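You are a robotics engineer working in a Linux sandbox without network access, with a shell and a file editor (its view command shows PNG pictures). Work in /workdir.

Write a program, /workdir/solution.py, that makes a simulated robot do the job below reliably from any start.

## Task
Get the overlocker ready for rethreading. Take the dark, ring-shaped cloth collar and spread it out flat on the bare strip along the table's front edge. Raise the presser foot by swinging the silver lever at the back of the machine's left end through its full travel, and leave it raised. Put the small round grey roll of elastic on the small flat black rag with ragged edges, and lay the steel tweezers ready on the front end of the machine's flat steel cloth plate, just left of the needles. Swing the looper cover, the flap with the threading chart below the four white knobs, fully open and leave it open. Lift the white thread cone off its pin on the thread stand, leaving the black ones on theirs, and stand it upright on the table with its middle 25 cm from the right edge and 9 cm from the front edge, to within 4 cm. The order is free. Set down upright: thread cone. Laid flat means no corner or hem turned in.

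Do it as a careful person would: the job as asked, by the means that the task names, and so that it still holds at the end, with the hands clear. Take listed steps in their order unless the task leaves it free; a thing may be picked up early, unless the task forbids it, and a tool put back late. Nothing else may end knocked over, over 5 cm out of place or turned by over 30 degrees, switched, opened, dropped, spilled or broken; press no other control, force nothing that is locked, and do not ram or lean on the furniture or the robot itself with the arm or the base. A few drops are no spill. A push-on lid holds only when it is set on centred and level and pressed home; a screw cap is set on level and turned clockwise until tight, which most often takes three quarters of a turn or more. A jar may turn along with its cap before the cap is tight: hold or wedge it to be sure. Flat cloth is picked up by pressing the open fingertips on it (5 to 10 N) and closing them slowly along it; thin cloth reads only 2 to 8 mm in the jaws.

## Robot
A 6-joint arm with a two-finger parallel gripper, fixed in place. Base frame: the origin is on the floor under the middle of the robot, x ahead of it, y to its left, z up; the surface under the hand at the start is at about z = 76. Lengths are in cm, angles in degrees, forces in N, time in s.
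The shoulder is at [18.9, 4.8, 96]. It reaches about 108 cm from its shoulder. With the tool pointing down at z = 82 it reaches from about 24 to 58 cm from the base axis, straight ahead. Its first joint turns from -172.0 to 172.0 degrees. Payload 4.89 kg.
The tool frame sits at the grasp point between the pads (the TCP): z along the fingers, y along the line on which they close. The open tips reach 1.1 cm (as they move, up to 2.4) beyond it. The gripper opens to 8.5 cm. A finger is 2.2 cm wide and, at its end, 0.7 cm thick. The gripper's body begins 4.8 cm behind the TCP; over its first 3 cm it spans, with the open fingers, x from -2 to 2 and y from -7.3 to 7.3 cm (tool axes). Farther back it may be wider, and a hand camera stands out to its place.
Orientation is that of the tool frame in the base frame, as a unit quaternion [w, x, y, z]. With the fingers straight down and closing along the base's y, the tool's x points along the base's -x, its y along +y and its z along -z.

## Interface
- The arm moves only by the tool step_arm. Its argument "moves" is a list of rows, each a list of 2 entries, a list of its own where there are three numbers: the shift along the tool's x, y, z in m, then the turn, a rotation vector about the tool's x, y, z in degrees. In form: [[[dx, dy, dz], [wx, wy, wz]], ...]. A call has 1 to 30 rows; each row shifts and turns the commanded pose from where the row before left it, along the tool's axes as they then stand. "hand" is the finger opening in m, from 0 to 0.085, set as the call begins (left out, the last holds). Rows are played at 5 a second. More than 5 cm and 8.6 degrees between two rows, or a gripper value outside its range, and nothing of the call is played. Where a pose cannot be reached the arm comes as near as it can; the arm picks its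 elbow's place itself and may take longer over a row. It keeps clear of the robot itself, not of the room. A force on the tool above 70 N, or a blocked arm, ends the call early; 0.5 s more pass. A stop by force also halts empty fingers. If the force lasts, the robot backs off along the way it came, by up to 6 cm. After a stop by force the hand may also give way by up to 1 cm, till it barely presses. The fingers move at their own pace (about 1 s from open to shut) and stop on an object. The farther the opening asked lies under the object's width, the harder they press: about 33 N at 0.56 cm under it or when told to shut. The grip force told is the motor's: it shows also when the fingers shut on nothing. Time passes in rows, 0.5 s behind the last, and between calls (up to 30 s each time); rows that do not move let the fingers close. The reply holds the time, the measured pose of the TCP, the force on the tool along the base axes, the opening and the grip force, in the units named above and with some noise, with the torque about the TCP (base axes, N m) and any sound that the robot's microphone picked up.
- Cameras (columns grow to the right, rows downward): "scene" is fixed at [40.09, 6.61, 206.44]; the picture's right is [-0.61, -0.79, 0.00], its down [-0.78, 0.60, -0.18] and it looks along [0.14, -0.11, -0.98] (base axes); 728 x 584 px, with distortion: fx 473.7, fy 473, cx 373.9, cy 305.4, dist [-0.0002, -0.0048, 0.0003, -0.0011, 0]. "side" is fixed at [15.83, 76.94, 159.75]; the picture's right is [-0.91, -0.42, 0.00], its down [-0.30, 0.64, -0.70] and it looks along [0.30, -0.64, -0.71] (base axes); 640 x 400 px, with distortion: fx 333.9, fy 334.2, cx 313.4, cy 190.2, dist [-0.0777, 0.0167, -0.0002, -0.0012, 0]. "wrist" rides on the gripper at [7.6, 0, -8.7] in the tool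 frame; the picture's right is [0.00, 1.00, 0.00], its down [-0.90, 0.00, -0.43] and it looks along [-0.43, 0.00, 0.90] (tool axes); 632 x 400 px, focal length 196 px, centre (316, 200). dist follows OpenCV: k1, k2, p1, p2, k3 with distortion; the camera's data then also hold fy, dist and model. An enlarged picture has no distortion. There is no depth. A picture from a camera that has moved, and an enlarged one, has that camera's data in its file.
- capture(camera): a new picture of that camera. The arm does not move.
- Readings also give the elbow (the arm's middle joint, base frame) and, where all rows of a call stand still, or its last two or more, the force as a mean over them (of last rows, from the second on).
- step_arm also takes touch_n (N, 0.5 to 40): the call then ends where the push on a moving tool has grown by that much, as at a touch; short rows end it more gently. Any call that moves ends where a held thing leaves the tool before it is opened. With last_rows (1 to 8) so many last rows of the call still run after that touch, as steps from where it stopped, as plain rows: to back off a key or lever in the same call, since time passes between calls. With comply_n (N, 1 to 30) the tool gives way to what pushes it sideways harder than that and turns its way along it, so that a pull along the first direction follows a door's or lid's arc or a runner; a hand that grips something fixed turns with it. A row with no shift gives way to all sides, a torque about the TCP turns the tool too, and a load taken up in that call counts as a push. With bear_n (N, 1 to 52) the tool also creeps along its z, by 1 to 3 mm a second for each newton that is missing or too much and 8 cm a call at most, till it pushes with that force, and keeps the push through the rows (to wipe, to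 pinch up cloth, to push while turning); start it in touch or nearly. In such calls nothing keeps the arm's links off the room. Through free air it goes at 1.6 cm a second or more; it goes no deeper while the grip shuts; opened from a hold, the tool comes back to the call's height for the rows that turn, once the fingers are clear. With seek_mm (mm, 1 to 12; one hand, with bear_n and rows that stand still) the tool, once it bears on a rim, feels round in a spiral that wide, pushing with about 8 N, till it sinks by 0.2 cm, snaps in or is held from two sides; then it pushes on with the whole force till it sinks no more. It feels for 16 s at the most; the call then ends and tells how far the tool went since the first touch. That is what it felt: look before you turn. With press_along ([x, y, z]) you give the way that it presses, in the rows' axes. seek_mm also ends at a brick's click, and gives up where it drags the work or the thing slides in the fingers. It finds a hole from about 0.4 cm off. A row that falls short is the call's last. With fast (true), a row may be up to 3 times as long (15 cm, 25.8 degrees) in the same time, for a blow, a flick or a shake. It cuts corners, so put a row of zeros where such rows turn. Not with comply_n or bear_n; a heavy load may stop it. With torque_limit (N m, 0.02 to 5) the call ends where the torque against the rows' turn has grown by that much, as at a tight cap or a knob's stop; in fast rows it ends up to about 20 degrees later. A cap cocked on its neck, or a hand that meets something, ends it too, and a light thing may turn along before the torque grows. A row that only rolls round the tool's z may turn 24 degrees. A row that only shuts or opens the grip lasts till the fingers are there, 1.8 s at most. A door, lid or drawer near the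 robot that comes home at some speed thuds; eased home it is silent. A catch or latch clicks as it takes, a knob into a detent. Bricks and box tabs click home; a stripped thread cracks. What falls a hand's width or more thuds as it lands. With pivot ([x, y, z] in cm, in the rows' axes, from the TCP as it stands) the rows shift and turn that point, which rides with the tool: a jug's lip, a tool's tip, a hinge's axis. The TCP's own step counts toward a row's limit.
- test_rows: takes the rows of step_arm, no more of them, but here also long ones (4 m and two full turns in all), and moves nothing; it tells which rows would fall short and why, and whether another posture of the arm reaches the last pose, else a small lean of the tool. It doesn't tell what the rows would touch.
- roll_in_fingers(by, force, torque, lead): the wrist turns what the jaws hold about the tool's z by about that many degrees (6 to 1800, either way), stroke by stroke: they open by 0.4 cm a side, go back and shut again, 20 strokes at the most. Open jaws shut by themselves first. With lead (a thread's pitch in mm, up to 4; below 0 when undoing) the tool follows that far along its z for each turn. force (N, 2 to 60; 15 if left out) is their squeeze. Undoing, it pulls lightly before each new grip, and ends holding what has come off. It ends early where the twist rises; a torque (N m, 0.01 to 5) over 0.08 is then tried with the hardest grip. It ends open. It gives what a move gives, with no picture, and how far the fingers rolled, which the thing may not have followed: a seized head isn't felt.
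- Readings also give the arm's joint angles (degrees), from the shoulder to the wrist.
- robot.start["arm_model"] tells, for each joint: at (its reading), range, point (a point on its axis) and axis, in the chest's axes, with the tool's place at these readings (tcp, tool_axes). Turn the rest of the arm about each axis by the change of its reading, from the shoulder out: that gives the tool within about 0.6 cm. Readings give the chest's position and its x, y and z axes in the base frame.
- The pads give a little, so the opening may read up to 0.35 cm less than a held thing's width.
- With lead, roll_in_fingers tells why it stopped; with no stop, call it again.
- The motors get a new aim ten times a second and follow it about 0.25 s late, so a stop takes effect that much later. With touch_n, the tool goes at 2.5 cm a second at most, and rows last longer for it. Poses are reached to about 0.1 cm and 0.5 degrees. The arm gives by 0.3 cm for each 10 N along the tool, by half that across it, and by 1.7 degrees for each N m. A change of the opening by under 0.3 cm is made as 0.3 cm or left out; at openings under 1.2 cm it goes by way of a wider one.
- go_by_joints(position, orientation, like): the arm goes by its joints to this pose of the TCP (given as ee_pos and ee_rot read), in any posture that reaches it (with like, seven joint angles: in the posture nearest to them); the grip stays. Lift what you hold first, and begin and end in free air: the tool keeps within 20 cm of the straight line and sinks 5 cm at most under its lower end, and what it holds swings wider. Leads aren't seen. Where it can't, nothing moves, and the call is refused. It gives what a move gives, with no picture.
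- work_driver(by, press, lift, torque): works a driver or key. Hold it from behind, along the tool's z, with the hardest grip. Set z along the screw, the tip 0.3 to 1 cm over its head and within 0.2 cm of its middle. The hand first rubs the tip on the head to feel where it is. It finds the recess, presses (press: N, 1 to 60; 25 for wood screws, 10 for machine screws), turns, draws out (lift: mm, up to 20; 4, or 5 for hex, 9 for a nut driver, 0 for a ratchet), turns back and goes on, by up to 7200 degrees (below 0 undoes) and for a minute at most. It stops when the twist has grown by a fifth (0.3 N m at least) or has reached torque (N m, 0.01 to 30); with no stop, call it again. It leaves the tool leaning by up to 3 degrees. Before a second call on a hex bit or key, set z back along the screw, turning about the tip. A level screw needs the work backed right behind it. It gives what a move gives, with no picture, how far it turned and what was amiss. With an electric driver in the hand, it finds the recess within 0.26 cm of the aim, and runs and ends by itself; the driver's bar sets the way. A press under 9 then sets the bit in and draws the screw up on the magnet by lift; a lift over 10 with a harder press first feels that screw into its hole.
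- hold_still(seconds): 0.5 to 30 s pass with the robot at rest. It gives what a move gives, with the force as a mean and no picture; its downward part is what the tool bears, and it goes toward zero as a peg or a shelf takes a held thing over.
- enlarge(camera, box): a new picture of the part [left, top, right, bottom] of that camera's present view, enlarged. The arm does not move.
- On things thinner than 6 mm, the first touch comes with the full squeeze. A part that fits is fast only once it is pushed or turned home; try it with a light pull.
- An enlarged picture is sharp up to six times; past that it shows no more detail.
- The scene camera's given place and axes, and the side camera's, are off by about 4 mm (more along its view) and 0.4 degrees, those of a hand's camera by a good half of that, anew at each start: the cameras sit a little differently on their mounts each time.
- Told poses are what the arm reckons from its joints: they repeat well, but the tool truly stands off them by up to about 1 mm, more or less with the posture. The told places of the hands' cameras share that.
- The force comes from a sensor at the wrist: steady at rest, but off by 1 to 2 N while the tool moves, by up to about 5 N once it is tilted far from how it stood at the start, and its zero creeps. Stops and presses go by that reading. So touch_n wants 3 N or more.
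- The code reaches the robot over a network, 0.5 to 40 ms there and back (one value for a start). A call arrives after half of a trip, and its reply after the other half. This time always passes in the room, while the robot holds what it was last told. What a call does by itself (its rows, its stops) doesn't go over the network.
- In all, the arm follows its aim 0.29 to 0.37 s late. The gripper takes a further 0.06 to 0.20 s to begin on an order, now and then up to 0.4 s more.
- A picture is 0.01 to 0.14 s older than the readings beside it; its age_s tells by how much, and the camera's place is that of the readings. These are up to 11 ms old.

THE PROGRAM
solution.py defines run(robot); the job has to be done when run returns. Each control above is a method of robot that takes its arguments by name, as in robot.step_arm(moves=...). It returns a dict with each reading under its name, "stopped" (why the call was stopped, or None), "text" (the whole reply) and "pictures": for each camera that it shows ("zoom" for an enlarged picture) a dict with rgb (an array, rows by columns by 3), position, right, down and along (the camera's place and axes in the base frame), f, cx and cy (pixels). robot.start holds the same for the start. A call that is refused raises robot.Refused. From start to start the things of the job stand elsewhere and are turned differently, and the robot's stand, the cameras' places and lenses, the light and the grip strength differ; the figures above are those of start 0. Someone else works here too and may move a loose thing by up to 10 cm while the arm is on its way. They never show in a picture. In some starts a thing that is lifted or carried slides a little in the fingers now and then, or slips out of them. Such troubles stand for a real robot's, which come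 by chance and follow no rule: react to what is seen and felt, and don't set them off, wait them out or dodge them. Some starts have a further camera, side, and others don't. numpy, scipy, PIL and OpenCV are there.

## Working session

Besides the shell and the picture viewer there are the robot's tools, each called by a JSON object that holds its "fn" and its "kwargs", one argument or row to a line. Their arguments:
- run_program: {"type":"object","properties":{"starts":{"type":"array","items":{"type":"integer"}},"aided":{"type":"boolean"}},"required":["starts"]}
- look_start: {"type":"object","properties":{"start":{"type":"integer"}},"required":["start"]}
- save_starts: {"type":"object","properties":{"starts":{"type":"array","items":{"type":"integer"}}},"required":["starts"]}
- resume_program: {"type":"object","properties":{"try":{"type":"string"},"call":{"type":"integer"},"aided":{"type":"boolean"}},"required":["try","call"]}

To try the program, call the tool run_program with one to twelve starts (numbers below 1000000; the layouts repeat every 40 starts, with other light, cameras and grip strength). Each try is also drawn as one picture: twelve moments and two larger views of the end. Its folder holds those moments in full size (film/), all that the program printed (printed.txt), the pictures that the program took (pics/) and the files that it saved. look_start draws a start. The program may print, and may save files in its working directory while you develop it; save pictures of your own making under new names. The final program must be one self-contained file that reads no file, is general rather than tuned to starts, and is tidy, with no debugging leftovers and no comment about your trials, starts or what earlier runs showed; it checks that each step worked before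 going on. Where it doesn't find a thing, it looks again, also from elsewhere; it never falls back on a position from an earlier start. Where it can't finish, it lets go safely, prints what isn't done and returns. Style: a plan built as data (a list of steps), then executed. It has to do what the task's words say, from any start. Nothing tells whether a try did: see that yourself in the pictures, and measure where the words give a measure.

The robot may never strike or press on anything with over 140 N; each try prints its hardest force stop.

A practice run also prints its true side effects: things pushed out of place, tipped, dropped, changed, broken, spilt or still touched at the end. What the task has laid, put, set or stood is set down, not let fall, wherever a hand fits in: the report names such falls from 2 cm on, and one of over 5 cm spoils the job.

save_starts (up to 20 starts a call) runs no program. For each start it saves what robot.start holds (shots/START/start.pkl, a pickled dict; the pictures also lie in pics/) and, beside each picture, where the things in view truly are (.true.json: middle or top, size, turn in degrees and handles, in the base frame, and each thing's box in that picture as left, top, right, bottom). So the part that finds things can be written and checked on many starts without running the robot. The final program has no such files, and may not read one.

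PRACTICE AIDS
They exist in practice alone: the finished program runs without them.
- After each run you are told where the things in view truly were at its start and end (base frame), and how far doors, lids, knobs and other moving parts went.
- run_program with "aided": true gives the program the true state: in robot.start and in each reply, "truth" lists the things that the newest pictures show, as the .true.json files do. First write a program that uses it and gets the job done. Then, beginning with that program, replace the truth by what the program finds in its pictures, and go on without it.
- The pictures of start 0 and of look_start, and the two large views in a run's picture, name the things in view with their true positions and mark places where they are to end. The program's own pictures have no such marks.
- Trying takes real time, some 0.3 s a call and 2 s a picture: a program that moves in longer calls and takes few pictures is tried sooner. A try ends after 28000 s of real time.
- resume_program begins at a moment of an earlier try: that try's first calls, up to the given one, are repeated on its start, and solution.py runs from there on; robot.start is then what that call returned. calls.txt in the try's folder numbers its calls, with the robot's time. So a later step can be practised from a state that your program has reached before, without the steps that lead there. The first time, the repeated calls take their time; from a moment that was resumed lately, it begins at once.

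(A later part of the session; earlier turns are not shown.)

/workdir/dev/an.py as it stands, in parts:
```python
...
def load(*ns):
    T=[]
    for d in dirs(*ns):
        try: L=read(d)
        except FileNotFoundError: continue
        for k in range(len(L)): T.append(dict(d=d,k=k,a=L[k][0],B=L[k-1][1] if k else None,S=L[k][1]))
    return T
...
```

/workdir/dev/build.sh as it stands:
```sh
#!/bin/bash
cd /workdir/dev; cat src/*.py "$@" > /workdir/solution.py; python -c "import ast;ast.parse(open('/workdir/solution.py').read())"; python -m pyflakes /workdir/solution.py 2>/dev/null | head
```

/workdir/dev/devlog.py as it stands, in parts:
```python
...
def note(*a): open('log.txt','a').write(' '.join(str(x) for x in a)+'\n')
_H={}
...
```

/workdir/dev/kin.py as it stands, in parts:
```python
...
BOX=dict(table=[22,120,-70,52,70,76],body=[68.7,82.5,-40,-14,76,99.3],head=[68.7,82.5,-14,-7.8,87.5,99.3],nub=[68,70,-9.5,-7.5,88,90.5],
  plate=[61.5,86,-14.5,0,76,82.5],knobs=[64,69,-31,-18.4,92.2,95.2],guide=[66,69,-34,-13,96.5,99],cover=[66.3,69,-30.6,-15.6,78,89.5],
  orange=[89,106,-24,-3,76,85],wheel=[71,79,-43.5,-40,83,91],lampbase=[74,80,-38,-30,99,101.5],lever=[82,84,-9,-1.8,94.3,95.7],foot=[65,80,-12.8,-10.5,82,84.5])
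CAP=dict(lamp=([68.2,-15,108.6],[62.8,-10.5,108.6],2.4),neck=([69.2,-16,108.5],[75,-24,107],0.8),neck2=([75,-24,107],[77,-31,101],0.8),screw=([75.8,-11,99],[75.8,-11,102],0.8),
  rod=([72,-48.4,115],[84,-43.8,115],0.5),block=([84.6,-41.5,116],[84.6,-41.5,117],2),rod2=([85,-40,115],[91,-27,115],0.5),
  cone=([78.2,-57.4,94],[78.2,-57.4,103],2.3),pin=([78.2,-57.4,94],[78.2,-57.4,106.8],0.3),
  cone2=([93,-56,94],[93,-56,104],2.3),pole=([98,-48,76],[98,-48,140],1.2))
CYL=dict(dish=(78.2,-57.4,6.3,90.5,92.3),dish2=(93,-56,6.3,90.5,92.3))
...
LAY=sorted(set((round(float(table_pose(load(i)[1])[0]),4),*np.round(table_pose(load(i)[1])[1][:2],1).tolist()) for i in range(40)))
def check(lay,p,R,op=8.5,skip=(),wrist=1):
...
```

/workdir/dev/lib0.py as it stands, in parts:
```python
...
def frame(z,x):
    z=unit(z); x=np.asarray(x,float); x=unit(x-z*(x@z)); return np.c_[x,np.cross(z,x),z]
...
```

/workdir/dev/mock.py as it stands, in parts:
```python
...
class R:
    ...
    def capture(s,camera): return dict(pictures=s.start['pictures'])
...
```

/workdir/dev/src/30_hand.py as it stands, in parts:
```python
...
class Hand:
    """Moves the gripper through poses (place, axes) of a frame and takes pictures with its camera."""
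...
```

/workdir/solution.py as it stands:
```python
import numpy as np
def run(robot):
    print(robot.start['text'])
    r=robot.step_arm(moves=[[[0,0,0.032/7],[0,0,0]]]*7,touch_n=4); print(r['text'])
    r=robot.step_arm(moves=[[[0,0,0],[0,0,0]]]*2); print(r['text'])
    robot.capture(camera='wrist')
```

```bash
cd /workdir/dev; cat > k5.py <<'E'
from kin import *
import kin,pickle,collections
TR=pickle.load(open('/tmp/traj.pkl','rb'))
print(LAY)
W=collections.defaultdict(lambda:(99,))
others=[n for n in list(BOX)+list(CAP)+list(CYL) if n not in('lamp','neck','neck2')]
for p,R,op,st in TR:
    st=[f for f in st if f not in ('run','carry_out','<genexpr>','attempt','<listcomp>','play','move','travel','<module>')]
    if p[0]<44: continue
    for l in LAY:
        q,b,h=check(l,p,R,op,others)
        if q is None or 'table' in b[1]: continue
        b=min(b,(h[0],'hand-'+h[1]))
        if b[0]<W[st[0],l][0]: W[st[0],l]=(b,np.round(p-[63.72,-24.7,76],1),st[1:3]) and (b[0],b[1],np.round(p-[63.72,-24.7,76],1),st[1:3])
for k,v in sorted(W.items()):
    if v[0]<4.5: print(k,v)
E
python k5.py; grep -n "lamp" ../runs/025_start92/printed.txt | head; grep -n -A14 "STEP raise" ../runs/025_start92/log.txt | cut -c1-170
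```

```text
[(0.0, 0.0, -20.0), (0.0, 0.0, -10.0), (0.0, 0.0, 0.0), (0.0, 0.0, 10.0), (0.0, 0.0, 20.0), (0.0, 0.0, 30.0), (0.0, 5.0, -5.0), (0.0, 5.0, 5.0), (0.0, 5.0, 15.0), (0.7854, -14.2, 14.2), (0.7854, 7.0, -7.0)]
('lay_tweezers_on_plate', (0.0, 0.0, -20.0)) (3.7, 'w3-lamp', array([ 0.6, 18.2, 11.6]), [])
('lay_tweezers_on_plate', (0.0, 0.0, -10.0)) (3.7, 'w3-lamp', array([ 0.6, 18.2, 11.6]), [])
('lay_tweezers_on_plate', (0.0, 0.0, 0.0)) (3.7, 'w3-lamp', array([ 0.6, 18.2, 11.6]), [])
('lay_tweezers_on_plate', (0.0, 0.0, 10.0)) (3.7, 'w3-lamp', array([ 0.6, 18.2, 11.6]), [])
('lay_tweezers_on_plate', (0.0, 0.0, 20.0)) (3.7, 'w3-lamp', array([ 0.6, 18.2, 11.6]), [])
('lay_tweezers_on_plate', (0.0, 0.0, 30.0)) (3.7, 'w3-lamp', array([ 0.6, 18.2, 11.6]), [])
('lay_tweezers_on_plate', (0.0, 5.0, -5.0)) (3.7, 'w3-lamp', array([ 0.6, 18.2, 11.6]), [])
('lay_tweezers_on_plate', (0.0, 5.0, 5.0)) (3.7, 'w3-lamp', array([ 0.6, 18.2, 11.6]), [])
('lay_tweezers_on_plate', (0.0, 5.0, 15.0)) (3.7, 'w3-lamp', array([ 0.6, 18.2, 11.6]), [])
('lay_tweezers_on_plate', (0.7854, -14.2, 14.2)) (3.7, 'w3-lamp', array([ 0.6, 18.2, 11.6]), [])
('lay_tweezers_on_plate', (0.7854, 7.0, -7.0)) (3.7, 'w3-lamp', array([ 0.6, 18.2, 11.6]), [])
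('raise_presser_foot', (0.0, 0.0, -20.0)) (0.7, 'w1-lamp', array([18.7, 19.5, 16.6]), ['feel'])
('raise_presser_foot', (0.0, 0.0, -10.0)) (0.6, 'w1-lamp', array([18.7, 19.5, 16.6]), ['feel'])
('raise_presser_foot', (0.0, 0.0, 0.0)) (0.8, 'w1-lamp', array([18.7, 19.5, 16.6]), ['feel'])
('raise_presser_foot', (0.0, 0.0, 10.0)) (1.4, 'w1-lamp', array([18.7, 19.5, 16.6]), ['feel'])
('raise_presser_foot', (0.0, 0.0, 20.0)) (2.2, 'fore-lamp', array([18.7, 19.5, 16.6]), ['feel'])
('raise_presser_foot', (0.0, 0.0, 30.0)) (2.6, 'fore-lamp', array([18.7, 19.5, 16.6]), ['feel'])
('raise_presser_foot', (0.0, 5.0, -5.0)) (0.7, 'w1-lamp', array([18.7, 19.5, 16.6]), ['feel'])
('raise_presser_foot', (0.0, 5.0, 5.0)) (1.0, 'w1-lamp', array([18.7, 19.5, 16.6]), ['feel'])
('raise_presser_foot', (0.0, 5.0, 15.0)) (1.7, 'fore-lamp', array([18.7, 19.5, 16.6]), ['feel'])
('raise_presser_foot', (0.7854, -14.2, 14.2)) (2.2, 'fore-lamp', array([18.7, 19.5, 16.6]), ['feel'])
('raise_presser_foot', (0.7854, 7.0, -7.0)) (0.7, 'w1-lamp', array([18.7, 19.5, 16.6]), ['feel'])
('spread_collar', (0.0, 0.0, -20.0)) (1.2, 'hand-lamp', array([-1.6, 17.3, 20. ]), ['look_at_plate', 'look'])
('spread_collar', (0.0, 0.0, -10.0)) (1.2, 'hand-lamp', array([-1.6, 17.3, 20. ]), ['look_at_plate', 'look'])
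('spread_collar', (0.0, 0.0, 0.0)) (1.2, 'hand-lamp', array([-1.6, 17.3, 20. ]), ['look_at_plate', 'look'])
('spread_collar', (0.0, 0.0, 10.0)) (1.2, 'hand-lamp', array([-1.6, 17.3, 20. ]), ['look_at_plate', 'look'])
('spread_collar', (0.0, 0.0, 20.0)) (1.2, 'hand-lamp', array([-1.6, 17.3, 20. ]), ['look_at_plate', 'look'])
('spread_collar', (0.0, 0.0, 30.0)) (1.2, 'hand-lamp', array([-1.6, 17.3, 20. ]), ['look_at_plate', 'look'])
('spread_collar', (0.0, 5.0, -5.0)) (1.2, 'hand-lamp', array([-1.6, 17.3, 20. ]), ['look_at_plate', 'look'])
('spread_collar', (0.0, 5.0, 5.0)) (1.2, 'hand-lamp', array([-1.6, 17.3, 20. ]), ['look_at_plate', 'look'])
('spread_collar', (0.0, 5.0, 15.0)) (1.2, 'hand-lamp', array([-1.6, 17.3, 20. ]), ['look_at_plate', 'look'])
('spread_collar', (0.7854, -14.2, 14.2)) (1.2, 'hand-lamp', array([-1.6, 17.3, 20. ]), ['look_at_plate', 'look'])
('spread_collar', (0.7854, 7.0, -7.0)) (1.2, 'hand-lamp', array([-1.6, 17.3, 20. ]), ['look_at_plate', 'look'])
('survey', (0.0, 0.0, -20.0)) (3.8, 'hand-lamp', array([-8.6,  4.8, 27.7]), ['find_machine', 'look'])
('survey', (0.0, 0.0, -10.0)) (3.8, 'hand-lamp', array([-8.6,  4.8, 27.7]), ['find_machine', 'look'])
('survey', (0.0, 0.0, 0.0)) (3.8, 'hand-lamp', array([-8.6,  4.8, 27.7]), ['find_machine', 'look'])
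('survey', (0.0, 0.0, 10.0)) (3.8, 'hand-lamp', array([-8.6,  4.8, 27.7]), ['find_machine', 'look'])
('survey', (0.0, 0.0, 20.0)) (3.8, 'hand-lamp', array([-8.6,  4.8, 27.7]), ['find_machine', 'look'])
('survey', (0.0, 0.0, 30.0)) (3.8, 'hand-lamp', array([-8.6,  4.8, 27.7]), ['find_machine', 'look'])
('survey', (0.0, 5.0, -5.0)) (3.8, 'hand-lamp', array([-8.6,  4.8, 27.7]), ['find_machine', 'look'])
('survey', (0.0, 5.0, 5.0)) (3.8, 'hand-lamp', array([-8.6,  4.8, 27.7]), ['find_machine', 'look'])
('survey', (0.0, 5.0, 15.0)) (3.8, 'hand-lamp', array([-8.6,  4.8, 27.7]), ['find_machine', 'look'])
('survey', (0.7854, -14.2, 14.2)) (3.8, 'hand-lamp', array([-8.6,  4.8, 27.7]), ['find_machine', 'look'])
('survey', (0.7854, 7.0, -7.0)) (3.8, 'hand-lamp', array([-8.6,  4.8, 27.7]), ['find_machine', 'look'])
('tweezers_are_on_plate', (0.0, 0.0, -20.0)) (1.2, 'hand-lamp', array([-1.6, 17.3, 20. ]), ['look_at_plate', 'look'])
('tweezers_are_on_plate', (0.0, 0.0, -10.0)) (1.2, 'hand-lamp', array([-1.6, 17.3, 20. ]), ['look_at_plate', 'look'])
('tweezers_are_on_plate', (0.0, 0.0, 0.0)) (1.2, 'hand-lamp', array([-1.6, 17.3, 20. ]), ['look_at_plate', 'look'])
('tweezers_are_on_plate', (0.0, 0.0, 10.0)) (1.2, 'hand-lamp', array([-1.6, 17.3, 20. ]), ['look_at_plate', 'look'])
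('tweezers_are_on_plate', (0.0, 0.0, 20.0)) (1.2, 'hand-lamp', array([-1.6, 17.3, 20. ]), ['look_at_plate', 'look'])
('tweezers_are_on_plate', (0.0, 0.0, 30.0)) (1.2, 'hand-lamp', array([-1.6, 17.3, 20. ]), ['look_at_plate', 'look'])
('tweezers_are_on_plate', (0.0, 5.0, -5.0)) (1.2, 'hand-lamp', array([-1.6, 17.3, 20. ]), ['look_at_plate', 'look'])
('tweezers_are_on_plate', (0.0, 5.0, 5.0)) (1.2, 'hand-lamp', array([-1.6, 17.3, 20. ]), ['look_at_plate', 'look'])
('tweezers_are_on_plate', (0.0, 5.0, 15.0)) (1.2, 'hand-lamp', array([-1.6, 17.3, 20. ]), ['look_at_plate', 'look'])
('tweezers_are_on_plate', (0.7854, -14.2, 14.2)) (1.2, 'hand-lamp', array([-1.6, 17.3, 20. ]), ['look_at_plate', 'look'])
('tweezers_are_on_plate', (0.7854, 7.0, -7.0)) (1.2, 'hand-lamp', array([-1.6, 17.3, 20. ]), ['look_at_plate', 'look'])
73:STEP raise the presser foot
74-      play 4 None  [-13.86  32.99  27.98] F [-0.5, 0.1, 0.0] op 1.78 t 98.2 
75-      play 8 None  [ 6.49 29.7  31.04] F [-1.8, 0.8, -1.1] op 1.78 t 100.4 
76-      play 24 0  [19.37 26.76 28.06] F [0.1, 0.2, -0.1] op 0.0 t 106.6 
77-      play 4 None  [19.44 21.95 23.37] F [0.3, 0.5, -0.1] op 0.0 t 108.8 
78-      play 27 None {'touch_n': 12} [19.49 21.46 18.32] F [-0.1, 1.1, 2.8] op 0.0 t 114.0 stopped in row 23: the force on the tool changed by as much as was ask
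79-      play 2 None  [19.45 23.55 20.2 ] F [0.4, 0.8, 0.2] op 0.0 t 114.9 
80-      play 18 None  [-13.9   33.13  28.12] F [-0.4, 1.0, 0.0] op 0.0 t 119.2 
81-      play 1 None  [-13.96  33.05  28.05] F [0.0, 0.2, 0.3] op 0.0 t 120.0 
82-      play 8 None  [ 6.44 29.58 31.06] F [-1.1, -0.1, -1.5] op 0.0 t 122.1 
83-      play 8 None  [-13.85  33.06  27.89] F [0.4, 0.1, 0.3] op 0.0 t 124.3 
84-CHECK raise the presser foot True
85-STEP open the looper cover
86-      play 7 None  [-12.12   1.05  22.53] F [-1.8, -0.3, -1.2] op 0.0 t 126.3 
87-    cover_is_ajar #15 False
```

```bash
cd /workdir/dev; python -c "
import json;t=json.load(open('/workdir/shots/0/pics/000_scene.true.json'))
t=t if isinstance(t,list) else t.get('things',t)
print([x for x in t if 'lamp' in x['name']])" 2>&1 | cut -c1-900; ls ../shots/0/pics; cat > h4.py <<'E'

_p2=Hand.play
def _p3(self,rows,opening=None,**o):
    try: return _p2(self,rows,opening,**o)
    finally:
        if self.frame.origin[0]>40:
            t=self.robot.capture(camera='scene').get('truth') or []
            s=str([(x['name'],{k:v for k,v in x.items() if k not in('name','box','size')}) for x in t if x['name'] in('lamp neck','lamp head')])
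            if s!=_H.get('lamp'): note('LAMP',s); _H['lamp']=s
Hand.play=_p3
E
./build.sh devlog.py h4.py
```

```text
[{'name': 'lamp head', 'centre': [65.2, -12.2, 108.6], 'moves': 'turns', 'axis': [-0.75, 0.66, 0.0], 'pivot': [69.2, -15.9, 108.5], 'now': 0.0, 'shut_open': [-50.0, 50.0], 'box': [367, 217, 387, 263]}]
000_scene.json
000_scene.png
000_scene.true.json
000_side.json
000_side.png
000_side.true.json
000_wrist.json
000_wrist.png
000_wrist.true.json
```

{"fn": "run_program", "kwargs": {
  "starts": [92,20],
  "aided": true
}}

```text
start 92: the program ran to its end; ended at 840 s after 916 calls; force stops 1, the hardest at 78 N; side effects: cone tipped; part-used thread cone was let fall 3 cm into its place; picture: runs/030_start92/film.png
truly, at the start (base frame, cm): collar middle [63.3, 28.1, 80.2], its own corners [[61.8, 30.7, 76.1], [60.1, 23.6, 77.1], [66.8, 23.4, 82.6], [68.8, 32.5, 76.3]], 67% lying open; sewing table front top [35.5, 21.0, 76.0], turned -90.0 degrees; foot lifter lever middle [83.0, 24.8, 95.0], turned to -0.0 degrees (shut 0.0, open 40.0); elastic roll middle [51.7, 5.2, 76.6], turned 167.0 degrees; rag middle [60.3, -17.3, 76.2], its own corners [[58.2, -8.6, 76.1], [55.4, -23.9, 76.2], [66.0, -24.8, 76.1], [64.4, -10.1, 76.1]], 100% lying open; tweezers middle [57.2, 2.6, 76.4], turned -82.0 degrees; cloth plate top [66.0, 23.0, 82.5], turned -90.0 degrees; looper cover middle [66.7, 6.7, 84.5], turned to -0.0 degrees (shut 0.0, open 80.0); part-used thread cone middle [78.2, -27.4, 98.4], turned -30.0 degrees; machine thread middle [70.8, -8.5, 106.5]; machine thread middle [74.2, -5.7, 106.5]; needle magnet middle [70.4, -6.5, 98.8], turned -70.0 degrees; machine thread middle [78.0, 0.3, 107.5]; lamp button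 middle [76.7, -5.3, 100.9], slid to -0.0 (shut 0.0, open 0.2); lamp neck middle [74.7, 6.8, 105.2], turned to 0.0 degrees (shut -25.0, open 70.0); lower looper tension knob middle [65.8, 0.5, 93.7], turned to 0.0 degrees (shut -120.0, open 120.0)
truly, at the end (base frame, cm): collar middle [32.9, 56.8, 76.3], its own corners [[36.4, 50.4, 76.1], [25.2, 53.4, 76.9], [30.2, 63.6, 76.3], [43.5, 56.1, 76.7]], 100% lying open; sewing table front top [35.5, 21.0, 76.0], turned -90.0 degrees; foot lifter lever middle [83.0, 23.9, 92.6], turned to 40.0 degrees (shut 0.0, open 40.0); elastic roll middle [60.4, -17.0, 76.7], turned 168.0 degrees; rag middle [60.2, -17.5, 76.1], its own corners [[58.2, -8.8, 76.1], [55.3, -24.1, 76.1], [65.9, -25.1, 76.1], [64.4, -10.3, 76.1]], 100% lying open; tweezers middle [66.4, 23.4, 82.9], turned -123.0 degrees; cloth plate top [66.0, 23.0, 82.5], turned -90.0 degrees; looper cover middle [59.8, 6.7, 79.2], turned to 80.0 degrees (shut 0.0, open 80.0); part-used thread cone middle [55.8, -29.1, 77.9], turned 73.0 degrees; lower looper tension knob middle [65.8, 0.5, 93.7], turned to 0.0 degrees (shut -120.0, open 120.0); needle magnet middle [70.4, -6.5, 98.8], turned -70.0 degrees; machine thread middle [70.8, -8.5, 106.5]; upper looper tension knob middle [65.8, 3.7, 93.7], turned to 0.0 degrees (shut -120.0, open 120.0); plus key middle [68.0, -7.4, 84.0], slid to -0.0 (shut 0.0, open 0.2); right needle tension knob middle [65.8, 6.9, 93.7], turned to 0.0 degrees (shut -120.0, open 120.0); minus key middle [68.0, -3.0, 84.0], slid to -0.0 (shut 0.0, open 0.2)
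truly, parts that move: foot lifter lever turns from 0 (shut) to 40 (open) degrees: -0 at the start, -0 to 40 on the way, 40 at the end; looper cover turns from 0 (shut) to 80 (open) degrees: -0 at the start, -0 to 80 on the way, 80 at the end; lamp button slides from 0 (shut) to 2 (open) mm: -0 at the start, -0 to -0 on the way, -0 at the end; lamp neck turns from -25 (shut) to 70 (open) degrees: 0 at the start, -0.8 to 0 on the way, -0.8 at the end; lower looper tension knob turns from -120 (shut) to 120 (open) degrees: 0 at the start, 0 to 0 on the way, 0 at the end; lamp head turns from -50 (shut) to 50 (open) degrees: 0 at the start, 0 to 0 on the way, 0 at the end; upper looper tension knob turns from -120 (shut) to 120 (open) degrees: 0 at the start, 0 to 0 on the way, 0 at the end; right needle tension knob turns from -120 (shut) to 120 (open) degrees: 0 at the start, 0 to 0 on the way, 0 at the end
spread the collar flat on the front strip: Trouble('the fingers closed to 0.07 cm, which is not the thing')
spread the collar flat on the front strip: Trouble('the fingers closed to 0.00 cm, which is not the thing')
spread the collar flat on the front strip: Trouble('the fingers closed to 0.00 cm, which is not the thing')
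stand the white cone on the table: Trouble('stopped in row 6: the force on the tool passed its limit at 78 N (the readings are from after the stop); the commanded pose is now the measured one')
stand the white cone on the table: Trouble('the white cone was not found')
stand the white cone on the table: Trouble('the white cone was not found')
stand the white cone on the table: Trouble('the white cone was not found')
stand the white cone on the table: Trouble('the white cone was not found')
stand the white cone on the table: Trouble('the white cone was not found')
stand the white cone on the table: Trouble('the white cone was not found')
stand the white cone on the table: Trouble('the white cone was not found')
stand the white cone on the table: Trouble('the white cone was not found')
stand the white cone on the table: Trouble('the white cone was not found')
Not done: stand the white cone on the table

start 20: the program ran to its end; ended at 389 s after 403 calls; force stops 0; side effects: none; picture: runs/030_start20/film.png
truly, at the start (base frame, cm): collar middle [63.3, 28.1, 80.2], its own corners [[61.8, 30.7, 76.1], [60.2, 23.6, 77.1], [66.8, 23.4, 82.6], [68.8, 32.4, 76.3]], 67% lying open; sewing table front top [35.5, 21.0, 76.0], turned -90.0 degrees; foot lifter lever middle [83.0, 24.8, 95.0], turned to -0.0 degrees (shut 0.0, open 40.0); elastic roll middle [50.2, 7.3, 76.6], turned -3.0 degrees; rag middle [60.3, -17.3, 76.2], its own corners [[58.2, -8.6, 76.1], [55.3, -23.9, 76.2], [65.9, -24.8, 76.1], [64.4, -10.1, 76.1]], 100% lying open; tweezers middle [41.9, 7.7, 76.4], turned 72.0 degrees; cloth plate top [66.0, 23.0, 82.5], turned -90.0 degrees; looper cover middle [66.7, 6.6, 84.5], turned to -0.0 degrees (shut 0.0, open 80.0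); part-used thread cone middle [78.2, -27.4, 98.4], turned -30.0 degrees; lamp head middle [65.2, 17.8, 108.6], turned to 0.0 degrees (shut -50.0, open 50.0); left needle tension knob middle [65.8, 10.1, 93.7], turned to 0.0 degrees (shut -120.0, open 120.0); right needle tension knob middle [65.8, 6.9, 93.7], turned to 0.0 degrees (shut -120.0, open 120.0); upper looper tension knob middle [65.8, 3.7, 93.7], turned to 0.0 degrees (shut -120.0, open 120.0); lamp neck middle [74.7, 6.8, 105.2], turned to 0.0 degrees (shut -25.0, open 70.0); foot pressure screw middle [75.8, 19.0, 100.6], turned to 0.0 degrees (shut -180.0, open 180.0); lower looper tension knob middle [65.8, 0.5, 93.7], turned to 0.0 degrees (shut -120.0, open 120.0)
truly, at the end (base frame, cm): collar middle [35.3, 54.0, 76.3], its own corners [[36.0, 61.2, 76.1], [26.7, 54.1, 76.1], [35.2, 46.7, 76.1], [44.9, 58.8, 76.1]], 100% lying open; sewing table front top [35.5, 21.0, 76.0], turned -90.0 degrees; foot lifter lever middle [83.0, 23.9, 92.6], turned to 40.0 degrees (shut 0.0, open 40.0); elastic roll middle [60.6, -17.3, 76.7], turned -5.0 degrees; rag middle [60.3, -17.5, 76.2], its own corners [[58.2, -8.9, 76.1], [55.4, -24.2, 76.2], [66.0, -25.0, 76.1], [64.4, -10.3, 76.1]], 100% lying open; tweezers middle [66.1, 23.7, 82.9], turned 54.0 degrees; cloth plate top [66.0, 23.0, 82.5], turned -90.0 degrees; looper cover middle [59.8, 6.6, 79.2], turned to 80.0 degrees (shut 0.0, open 80.0); part-used thread cone middle [31.1, -15.2, 82.4], turned 12.0 degrees; lower looper tension knob middle [65.8, 0.5, 93.7], turned to 0.0 degrees (shut -120.0, open 120.0); upper looper tension knob middle [65.8, 3.7, 93.7], turned to 0.0 degrees (shut -120.0, open 120.0); taped pin magnet middle [60.8,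 4.5, 76.8], turned -96.0 degrees; needle magnet middle [70.4, -6.5, 98.8], turned -70.0 degrees; minus key middle [68.0, -3.0, 84.0], slid to -0.0 (shut 0.0, open 0.2)
truly, parts that move: foot lifter lever turns from 0 (shut) to 40 (open) degrees: -0 at the start, -0 to 40 on the way, 40 at the end; looper cover turns from 0 (shut) to 80 (open) degrees: -0 at the start, -0 to 80 on the way, 80 at the end; lamp head turns from -50 (shut) to 50 (open) degrees: 0 at the start, 0 to 0 on the way, 0 at the end; left needle tension knob turns from -120 (shut) to 120 (open) degrees: 0 at the start, 0 to 0 on the way, 0 at the end; right needle tension knob turns from -120 (shut) to 120 (open) degrees: 0 at the start, 0 to 0 on the way, 0 at the end; upper looper tension knob turns from -120 (shut) to 120 (open) degrees: 0 at the start, 0 to 0 on the way, 0 at the end; lamp neck turns from -25 (shut) to 70 (open) degrees: 0 at the start, 0 to 0 on the way, 0 at the end; foot pressure screw turns from -180 (shut) to 180 (open) degrees: 0 at the start, 0 to 0 on the way, 0 at the end
spread the collar flat on the front strip: Trouble('the fingers closed to 0.00 cm, which is not the thing')
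stand the white cone on the table: Trouble('a pose was out of reach')
backing off: Trouble('a pose was out of reach')
stand the white cone on the table: Trouble('a pose was out of reach')
stand the white cone on the table: Trouble('a pose was out of reach')
stand the white cone on the table: Trouble('a pose was out of reach')
stand the white cone on the table: Trouble('a pose was out of reach')
All done.
```

```bash
cd /workdir; for s in 92 20; do echo == $s; grep -B3 LAMP runs/030_start$s/log.txt | cut -c1-200 | sed "s/'moves'.*'now'/now/" | tail -n 24; done | cut -c1-150;  grep -A32 -m1 "STEP stand" runs/030_start92/log.txt | grep -v LAMP | cut -c1-190; grep -A44 -m1 "STEP stand" runs/030_start20/log.txt | grep -v LAMP| cut -c1-190
```

```text
== 92
--
    find_cone #97 None
      play 4 None  [ -0.09 -14.58  34.81] F [-2.3, 0.0, -1.8] op 8.5 t 772.9 
      play 4 None  [ 5.26 -5.29 34.8 ] F [-1.1, 0.9, -1.7] op 8.5 t 774.3 
LAMP [('lamp neck', {'centre': [74.8, 6.9, 105.2], 'handles': [[72.2, 11.7, 107.8]], now: -0.8, 'shut_open': [-25.0, 70.0]})]
    find_cone #99 None
      play 9 None  [-12.06 -36.72  34.79] F [-1.6, 0.5, -1.6] op 8.5 t 777.2 
LAMP []
--
    find_cone #105 None
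      play 4 None  [ -0.09 -14.65  34.75] F [-2.0, 0.2, -2.1] op 8.47 t 798.8 
      play 4 None  [ 5.28 -5.27 34.72] F [-1.5, 1.1, -1.5] op 8.47 t 800.2 
LAMP [('lamp neck', {'centre': [74.8, 6.9, 105.2], 'handles': [[72.2, 11.7, 107.8]], now: -0.8, 'shut_open': [-25.0, 70.0]})]
    find_cone #107 None
      play 9 None  [-12.1  -36.61  34.84] F [-2.1, -0.1, -1.1] op 8.5 t 803.1 
LAMP []
--
    find_cone #113 None
      play 4 None  [ -0.09 -14.63  34.7 ] F [-2.0, 0.5, -1.4] op 8.5 t 824.6 
      play 4 None  [ 5.31 -5.32 34.79] F [-1.3, 1.4, -1.9] op 8.5 t 826.0 
LAMP [('lamp neck', {'centre': [74.8, 6.9, 105.2], 'handles': [[72.2, 11.7, 107.8]], now: -0.8, 'shut_open': [-25.0, 70.0]})]
    find_cone #115 None
      play 9 None  [-12.07 -36.65  34.86] F [-2.3, 0.3, -1.9] op 8.5 t 828.9 
LAMP []
== 20
      play 2 None  [-12.17   1.01  22.74] F [0.2, -0.5, -2.4] op 0.0 t 279.6 
LAMP [('lamp head', {'centre': [65.2, 17.8, 108.6], now: 0.0, 'shut_open': [-50.0, 50.0]})]
--
CHECK open the looper cover True
STEP stand the white cone on the table
      play 6 None  [-13.95 -18.05  30.1 ] F [0.6, -0.8, -2.6] op 0.0 t 281.5 
LAMP []
--
    find_collar #34 area 138.5 spread 174.3 fit 83 dent 0.34 kink 0.027 U 0.52 mid [-28.21  49.62   0.  ] cut False
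CHECK spread the collar flat on the front strip True
      play 8 None  [-17.94  18.94  22.04] F [0.2, 0.0, -0.2] op 8.49 t 374.6 
LAMP [('lamp head', {'centre': [65.2, 17.8, 108.6], now: 0.0, 'shut_open': [-50.0, 50.0]})]
--
CHECK lay the tweezers on the cloth plate True
      play 5 None  [-13.96  33.01  28.04] F [0.3, -0.2, -0.7] op 8.49 t 379.6 
      play 9 None  [ 6.44 29.71 31.  ] F [0.3, -1.7, -3.2] op 8.49 t 382.1 
LAMP [('lamp head', {'centre': [65.2, 17.8, 108.6], now: 0.0, 'shut_open': [-50.0, 50.0]}), ('lamp neck', {'centre': [74.7
      play 8 None  [-13.89  33.01  28.01] F [0.7, -0.4, -0.5] op 8.49 t 384.4 
LAMP [('lamp head', {'centre': [65.2, 17.8, 108.6], now: 0.0, 'shut_open': [-50.0, 50.0]})]
--
    cover_is_ajar #37 True
CHECK open the looper cover True
      play 9 None  [-36.4  -23.68  19.02] F [0.1, 0.2, -0.7] op 8.49 t 389.1 
LAMP []
STEP stand the white cone on the table
      play 6 None  [-14.02 -18.04  30.03] F [-1.5, 0.6, -1.5] op 0.0 t 540.2 
      play 3 None  [ -6.01 -26.67  34.7 ] F [-2.5, -0.1, -1.2] op 0.0 t 541.4 
      play 4 None  [ -0.7  -17.28  34.82] F [-1.7, 0.7, -1.3] op 0.0 t 542.9 
    find_cone #37 [ 14.34 -32.26  16.04]
      play 6 8  [  5.96 -32.22  27.56] F [-2.5, -0.2, -1.8] op 8.01 t 544.9 
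      play 9 None {'touch_n': 5} [ 14.05 -32.28  24.18] F [-2.7, 0.0, -1.5] op 8.01 t 549.0 
      play 4 3  [ 14.1  -32.25  24.21] F [-3.2, -0.3, -2.1] op 3.71 t 551.2 
      play 11 None {'touch_n': 12} [ 14.04 -32.27  39.94] F [-3.7, -0.1, -2.5] op 3.57 t 558.1 
    cone_in_hand #38 (array([ 12.84, -32.3 ,  29.16]), array([ 0.14, -0.  ,  0.99]))
      play 6 None {'touch_n': 12} [ 14.13 -32.32  42.75] F [-2.9, -0.3, -2.9] op 3.57 t 560.3 
      play 5 None {'touch_n': 6} [ 12.14 -33.75  42.69] F [-2.3, -0.9, -2.0] op 3.57 t 561.9 
      play 12 None  [  3.09 -33.48  31.28] F [2.8, 6.0, 1.7] op 3.64 t 565.0 
      play 22 None {'touch_n': 30} [ -0.36 -36.95  29.83] F [16.3, 23.3, 12.4] op 3.74 t 568.8 stopped in row 17: the force on the tool changed by as much as was ask
      play 6 None  [ -8.28 -34.78  21.87] F [-4.1, -3.9, -1.9] op 3.6 t 570.5 stopped in row 6: the force on the tool passed its limit at 78 N (the 
      play 2 None  [ -8.12 -34.38  21.91] F [-2.2, 0.5, -2.3] op 3.6 t 571.5 
      play 21 None {'touch_n': 4.0} [ -8.05 -34.35   7.91] F [-2.3, 0.2, -2.7] op 3.57 t 578.1 stopped in row 16: the force on the tool changed by as much as was ask
      play 3 6.07  [ -8.04 -34.36   7.91] F [-2.1, 0.3, -1.8] op 6.12 t 579.7 
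      play 9 None {'touch_n': 15} [-14.   -31.78  12.7 ] F [-1.7, 0.0, -2.2] op 6.12 t 583.5 
      play 9 None  [-17.01 -24.99  24.13] F [-0.3, 0.3, 0.2] op 6.12 t 586.1 
STEP stand the white cone on the table
      play 8 None  [-37.97 -23.58  18.95] F [-1.1, -0.6, 0.1] op 6.09 t 588.3 
    find_cone #39 None
      play 3 None  [-38.63 -22.45  18.93] F [-1.2, -1.2, -0.5] op 6.12 t 589.5 
    find_cone #40 None
      play 9 None  [-14.02 -17.82  29.96] F [-2.2, -0.1, -1.2] op 6.12 t 592.0 
      play 3 None  [ -6.08 -26.68  34.74] F [-2.6, 0.3, -1.8] op 6.12 t 593.2 
      play 4 None  [ -0.74 -17.3   34.8 ] F [-1.4, 0.2, -1.5] op 6.12 t 594.6 
    find_cone #42 None
      play 4 None  [ -0.03 -14.65  34.77] F [-2.2, 0.4, -2.1] op 6.12 t 596.5 
      play 4 None  [ 5.27 -5.31 34.83] F [-1.6, 0.6, -1.7] op 6.12 t 597.9 
STEP stand the white cone on the table
      play 6 None  [-13.95 -18.05  30.1 ] F [0.6, -0.8, -2.6] op 0.0 t 281.5 
      play 3 None  [ -6.1  -26.56  34.74] F [-0.3, -0.3, -3.0] op 0.0 t 282.8 
      play 4 None  [ -0.65 -17.3   34.72] F [-0.2, -1.9, -3.5] op 0.0 t 284.4 
    find_cone #26 [ 14.28 -32.76  15.93]
      play 6 8  [  5.94 -32.81  27.55] F [0.2, -0.4, -2.8] op 8.05 t 286.9 
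      play 9 None {'touch_n': 5} [ 14.08 -32.67  23.97] F [-0.4, -1.0, -2.6] op 8.05 t 291.1 
      play 4 3  [ 14.07 -32.67  23.98] F [-0.7, -1.0, -2.5] op 3.84 t 293.4 
      play 11 None {'touch_n': 12} [ 14.04 -32.67  39.77] F [0.2, -0.9, -3.4] op 3.84 t 300.3 
    cone_in_hand #27 (array([ 15.  , -32.67,  31.67]), array([-0.09,  0.  ,  1.  ]))
      play 5 None {'touch_n': 6} [ 12.07 -34.18  39.81] F [0.3, -0.4, -3.7] op 3.84 t 302.5 
      play 11 None  [  3.08 -34.15  30.95] F [0.3, -1.3, -3.8] op 3.84 t 305.4 
      play 22 None {'touch_n': 30} [ -3.7  -41.66  26.61] F [0.6, -0.9, -3.8] op 3.84 t 310.4 
      play 6 None  [-12.03 -33.11  18.07] F [0.2, -1.5, -3.4] op 3.84 t 312.3 
      play 10 None  [-31.52 -19.53  14.03] F [0.3, -0.2, -2.2] op 3.8 t 315.0 
    cone_in_hand #28 (array([-30.38, -18.62,   5.49]), array([-0.11, -0.09,  0.99]))
      play 2 None  [-32.86 -20.52  10.48] F [-0.1, 0.5, -2.2] op 3.8 t 316.6 
      play 13 None {'touch_n': 3} [-32.84 -20.5    7.99] F [0.0, 0.0, -0.9] op 3.8 t 318.8 stopped in row 9: the force on the tool changed by as much as was aske
      play 3 7.5  [-32.85 -20.5    7.99] F [-0.1, 0.2, -1.1] op 7.47 t 320.7 
      play 8 None  [-35.68 -22.77   9.45] F [-0.1, 1.1, -1.6] op 7.47 t 322.0 
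      play 2 None  [-35.67 -22.77   9.45] F [0.1, 0.8, -1.4] op 7.47 t 323.1 
      play 3 8.5  [-35.67 -22.77   9.45] F [0.1, 0.9, -1.4] op 8.49 t 324.5 
      play 9 None {'touch_n': 15} [-35.73 -22.86   9.55] F [0.0, 0.9, -1.6] op 8.49 t 325.4 
      play 14 None  [-35.73 -22.89   9.66] F [-0.1, 0.5, -1.4] op 8.49 t 326.3 
STEP stand the white cone on the table
      play 5 None  [-36.53 -23.67  18.95] F [0.3, 0.1, -1.0] op 8.49 t 328.0 
    find_cone #29 [-32.77 -20.5    0.11]
      play 5 8  [-38.21 -24.93  14.36] F [0.0, -0.1, -0.9] op 8.0 t 329.6 
      play 2 None  [-38.21 -24.92  14.36] F [0.1, 0.3, -0.7] op 8.0 t 330.6 
      play 3 8.5  [-38.21 -24.92  14.36] F [0.3, 0.1, -1.0] op 8.49 t 332.1 
      play 9 None {'touch_n': 15} [-38.26 -25.02  14.45] F [0.3, 0.1, -0.8] op 8.49 t 333.0 
      play 11 None  [-17.01 -25.08  24.15] F [-0.2, -0.3, -0.8] op 8.49 t 335.8 
STEP stand the white cone on the table
      play 7 None  [-36.65 -23.55  19.  ] F [0.8, -0.2, -0.3] op 8.49 t 337.9 
    find_cone #30 [-32.65 -20.41  -0.15]
      play 5 8  [-38.21 -24.88  14.26] F [0.3, -0.1, -1.1] op 8.0 t 339.5 
      play 2 None  [-38.14 -24.89  14.25] F [0.2, 0.1, -1.0] op 8.0 t 340.6 
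      play 3 8.5  [-38.14 -24.89  14.25] F [0.4, 0.1, -1.0] op 8.49 t 342.1 
      play 9 None {'touch_n': 15} [-38.14 -24.89  14.25] F [0.4, 0.0, -0.9] op 8.49 t 342.9 
      play 11 None  [-16.99 -24.93  23.97] F [0.1, -0.1, -0.2] op 8.49 t 345.8 
STEP stand the white cone on the table
      play 7 None  [-36.56 -23.58  18.97] F [0.1, -0.1, -0.2] op 8.49 t 347.9 
    find_cone #31 [-32.76 -20.49   0.04]
      play 5 8  [-38.19 -24.92  14.22] F [0.0, 0.5, -1.1] op 8.0 t 349.5 
```

View /workdir/runs/030_start92/film.png

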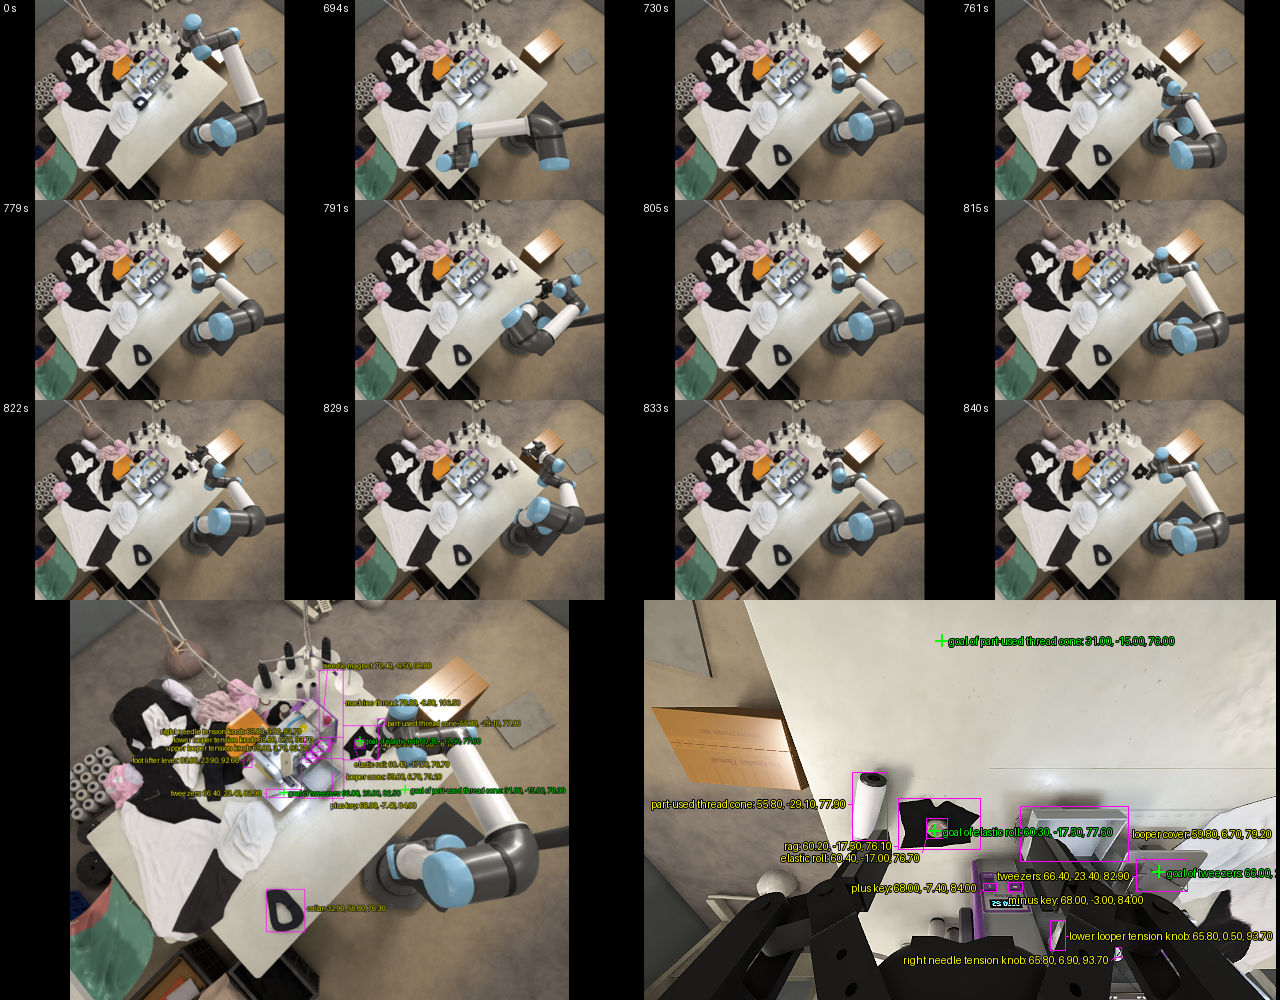

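```bash
cd /workdir; for f in runs/02[0-5]_*/log.txt; do grep -H -B2 -A1 "touch_n': 30" $f | cut -c1-150 | sed 's/runs.//; s/.log.txt//' | awk '{$1=$1};1' | tail -n 3; done | head -60; grep -l -i "thread" dev/e*.py; ls runs | tr '\n' ' ' | sed 's/_start/:/g' | cut -c1-1500
```

```text
024_start49- play 12 None [ 3.19 -34.16 30.91] F [-1.2, 0.3, 3.6] op 3.85 t 180.5
024_start49: play 22 None {'touch_n': 30} [ -3.62 -41.81 26.58] F [-1.0, 0.5, 3.1] op 3.85 t 185.6
024_start49- play 5 None [-12. -33. 17.96] F [-1.2, 0.7, 4.2] op 3.71 t 188.2
024_start68- play 11 None [ 3.21 -34.36 31.02] F [0.0, -3.5, -0.2] op 3.84 t 914.0
024_start68: play 22 None {'touch_n': 30} [ -3.61 -41.81 26.67] F [0.0, -3.6, -0.1] op 3.84 t 919.1
024_start68- play 5 None [-11.94 -33.01 18. ] F [-1.1, -1.4, 0.3] op 3.84 t 920.8
024_start75- play 10 None [ 3.29 -34.03 31.08] F [0.3, 0.8, -2.4] op 3.96 t 323.7
024_start75: play 22 None {'touch_n': 30} [ -3.55 -41.53 26.98] F [0.2, 0.8, -2.2] op 3.96 t 328.8
024_start75- play 5 None [-12.01 -33.06 17.93] F [1.6, 0.2, -2.1] op 3.96 t 330.5
025_start110- play 11 None [ 3.01 -34.35 30.9 ] F [1.5, -1.0, 0.4] op 3.84 t 201.4
025_start110: play 22 None {'touch_n': 30} [ -3.82 -41.88 26.73] F [1.9, -1.2, 0.5] op 3.84 t 206.5
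025_start110- play 6 None [-11.99 -33.05 17.97] F [1.0, 0.7, 0.1] op 3.84 t 208.4
025_start114- play 11 None [ 3.17 -33.95 31.13] F [2.9, -0.7, -0.1] op 3.95 t 223.4
025_start114: play 22 None {'touch_n': 30} [ -3.65 -41.47 26.86] F [2.3, -0.7, 0.6] op 3.95 t 228.4
025_start114- play 5 None [-11.96 -32.99 18.11] F [2.0, -0.5, 1.9] op 3.95 t 230.0
025_start115- play 10 None [ 3.14 -34.03 31.21] F [0.8, -2.2, -3.1] op 3.96 t 190.4
025_start115: play 22 None {'touch_n': 30} [ -3.72 -41.55 27.06] F [1.0, -1.9, -3.8] op 3.96 t 195.6
025_start115- play 5 None [-12.04 -32.95 18.12] F [2.6, -1.9, -2.1] op 3.96 t 197.2
025_start83- play 11 None [ 3.33 -34.15 31.1 ] F [2.0, 1.5, 1.6] op 3.85 t 184.2
025_start83: play 22 None {'touch_n': 30} [ -3.5 -41.69 26.78] F [2.1, 1.4, 1.5] op 3.85 t 189.3
025_start83- play 5 None [-11.98 -33. 18.06] F [0.2, 1.6, 1.4] op 3.85 t 190.9
025_start86- play 11 None [ 3.32 -34.09 31.16] F [3.2, -2.6, -1.6] op 3.77 t 204.4
025_start86: play 22 None {'touch_n': 30} [ -3.48 -41.66 26.91] F [3.0, -2.2, -1.6] op 3.77 t 209.4
025_start86- play 6 None [-11.98 -32.96 18.1 ] F [2.2, -2.6, -0.1] op 3.77 t 211.2
025_start87- play 11 None [ 3.15 -34.14 31.16] F [1.3, -1.2, -0.7] op 3.8 t 185.9
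025_start87: play 22 None {'touch_n': 30} [ -3.6 -41.68 26.95] F [1.3, -0.7, -0.7] op 3.8 t 191.0
025_start87- play 6 None [-11.89 -32.98 18.01] F [1.4, -1.6, -2.0] op 3.8 t 192.9
025_start89- play 12 None [ 3.26 -34.23 31.21] F [2.7, 2.7, -2.9] op 3.8 t 180.6
025_start89: play 22 None {'touch_n': 30} [ -3.55 -41.74 26.89] F [2.9, 3.1, -3.1] op 3.8 t 185.7
025_start89- play 6 None [-11.97 -33.07 17.99] F [4.2, 1.5, -2.5] op 3.8 t 187.7
025_start92- play 11 None [ 3.33 -34.08 31.19] F [-1.1, 0.6, -2.2] op 3.81 t 176.5
025_start92: play 22 None {'touch_n': 30} [ -3.59 -41.52 26.93] F [-1.1, 1.3, -2.4] op 3.81 t 181.4
025_start92- play 6 None [-11.94 -32.98 18.02] F [-2.6, 0.0, -2.5] op 3.81 t 183.2
dev/e8.py
003:0 004:0 005:0 006:10 006:13 006:16 006:8 007:13 008:13 009:13 009:16 010:10 011:0 012:0 013:0 014:0 015:9 016:10 016:13 016:16 016:8 017:8 018:10 018:13 018:16 018:18 018:23 018:25 018:26 018:27 018:28 018:29 018:33 018:8 019:10 019:13 019:26 019:27 019:28 019:8 020:10 020:13 020:27 020:28 020:29 020:8 021:12 021:27 021:28 021:3 021:35 021:9 022:9 023:49 023:68 023:75 024:49 024:68 024:75 025:110 025:114 025:115 025:83 025:86 025:87 025:89 025:92 026:0 026:1 026:10 026:13 026:16 026:18 026:2 026:23 026:5 026:8 027:0 027:1 027:10 027:13 027:16 027:18 027:2 027:23 027:5 027:8 028:2 029:1 030:20 030:92 
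```

```bash
cd /workdir; sed -n 1,60p dev/e16.py | cut -c1-220; echo ------; sed -n 1,40p dev/e15.py | cut -c1-220
```

```text
def run(robot):
    A=X(robot,9); A.quiet=True; G,R=A.now(); A.hold(2); print(np.round(G,1),A.last['opening'],A.last['force'])
    for dz in (6,9,11,12,13,14,15,16,17):
        A.mv((G+[0,0,dz],R),step=1.5); L=A.hold(2); print(dz,L['force'],L['moment'])
        if dz in (9,13,15,17):
            szoom(robot,'scene',A.b([74,-53,112]),9)
            try: szoom(robot,'side',A.b([74,-53,112]),10)
            except Exception: pass
            robot.capture(camera='wrist')
------
def note(*a): open('log.txt','a').write(' '.join(str(x) for x in a)+'\n')
def tag(A,name,r):
    A.tags.append((name,r['pictures'].get('zoom'),r.get('truth'),{k:A.last[k] for k in ('ee_pos','ee_rot','opening')})); pickle.dump((A.M,A.t,A.tags),open('tags.pkl','wb')); return r
def look(A,name,target,az,el,dist,half,via=(),**kw):
    R=lean(az,80-el); a,e=np.radians([az,el]); d=np.array([np.cos(a)*np.cos(e),np.sin(a)*np.cos(e),-np.sin(e)])
    A.mv(*via,(np.array(target)-d*dist-R@CAM,R),step=4.9,turn=8.5,**kw); return tag(A,name,wzoom(A,A.b(target),half))
def thing(A,r,name):
    return [t for t in r['truth'] if t['name']==name][0]
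def down(az): return frame([0,0,-1],[np.cos(np.radians(az)),np.sin(np.radians(az)),0])
def run(robot):
    A=X(robot); A.quiet=True; A.tags=[]; A.tr=lambda *a:None; T={t['name']:t for t in robot.start['truth']}; j1=A.m([6,0,0]); F=dict(step=4.9,turn=8.5)
    p,R=A.now(); A.mv(([min(p[0],45),p[1],p[2]],R),([39,10,104],DOWN),([39,10,90],DOWN),**F); tag(A,'fingers',robot.enlarge(camera='wrist',box=[216,180,416,306]))
    look(A,'plate',[63,-5,82.5],0,50,20,6,[([42,0,100],DOWN)])
    look(A,'front2',[66,-24,90],-35,32,27,9); look(A,'front',[66,-24,90],0,32,26,9)
    look(A,'cone1',[78.2,-57.4,99],-45,15,33,10); look(A,'cone2',[78.2,-57.4,99],-15,15,33,10)
    A.mv(([52,-45,104],DOWN),([54,-47,94],DOWN),**F); tag(A,'rag',wzoom(A,A.b([60,-47,76]),9))
    A.mv(([52,-27,98],DOWN),**F); r=tag(A,'top',wzoom(A,A.b([50,-28,76]),14))
    # roll
    c=A.m(thing(A,r,'elastic roll')['centre']); tw=thing(A,r,'tweezers'); tc=A.m(tw['centre']); ta=tw['yaw']-np.degrees(np.arctan2(A.M[1,0],A.M[0,0]))
    A.mv(([c[0]+3,c[1],86],DOWN),hand=0.06,**F); tag(A,'roll',wzoom(A,A.b(c),5))
    u=np.array([np.cos(np.radians(ta)),np.sin(np.radians(ta)),0]); R=yawR(u)[0]; p=np.array([c[0],c[1],78.55])
    A.mv((p+3*UP,R),**F); A.mv((p,R),step=0.5,touch_n=4); A.hold(3,hand=0.0); note('roll',A.last['opening'])
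    A.mv((p+3*UP,R),([50,-40,82],R),([60.3,-47.2,81],R),step=3); A.mv(([60.3,-47.2,77.5],R),step=0.4,touch_n=3)
    A.hold(2,hand=0.055); A.mv(([60.3,-47.2,84],R),([55,-47,90],DOWN),**F); tag(A,'rag2',wzoom(A,A.b([60,-47,76]),9))
    # collar
    c=[37,22 if j1[1]<5 else 33]
    A.mv(([46,-30,98],DOWN),**F); R=lean(0,30); p=pinch(A,[62.4,-6.3,82.6],R,2.4,[50,-8,98]); g=A.last['opening']
    A.mv((p+[-1,1,5],R),(p+[-5,3,13],R),step=1.5); tag(A,'hang',robot.enlarge(camera='wrist',box=[116,20,516,273]))
    up=lay4(A,[],-1,c,2.4,sweep=6.5); S=see2(A,c,up); rec2(dict(grip=g),S)
    # tweezers
    A.mv(([46,-10,96],DOWN),([tc[0]-1,tc[1],88],DOWN),**F); tag(A,'tweezers',wzoom(A,A.b(tc),8))
    off=3.6 if tc[0]>56.5 else 0
    u=u*np.sign(u[1]); gp=tc+u*off; az=np.degrees(np.arctan2(u[1],u[0])); s=1 if u[0]<0.2 else -1; R=frame([0,0,-1],s*u); p=np.array([gp[0],gp[1],78.55])
    A.mv((p+6*UP,R),(p+1.5*UP,R),hand=0.02,**F); A.mv((p,R),step=0.4,touch_n=4); A.hold(3,hand=0.0); note('tweezers',A.last['opening'],A.now()[0],ta)
    A.mv((p+3*UP,R),step=1.5); tag(A,'held',robot.enlarge(camera='wrist',box=[116,70,516,323]))
    v=np.array([.5,.866,0]); R2=frame(lean(-30,25)[:,2],s*v if off else -v); g=np.array([65.7,-6.8,82.5+0.45])+v*off-2.4*R2[:,2]
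    A.mv(([48,-18,88],R),([52,-6,89],R2),(g+2*UP,R2),**F); A.mv((g-0.8*UP,R2),step=0.3,touch_n=3); note('place',A.now()[0]-g)
    A.mv((A.now()[0]+0.15*UP,R2)); A.hold(2,hand=0.018); A.mv((A.now()[0]-R2[:,2]*3+UP,R2),step=1.5); r=look(A,'plate2',[65,-6,82.5],0,50,20,7,[([54,-2,95],R2)]); note(thing(A,r,'tweezers'))
    # lever
    R=lean(-90,10); A.mv(([60,8,104],R),([83,2,104],R),hand=0.0,**F)
```

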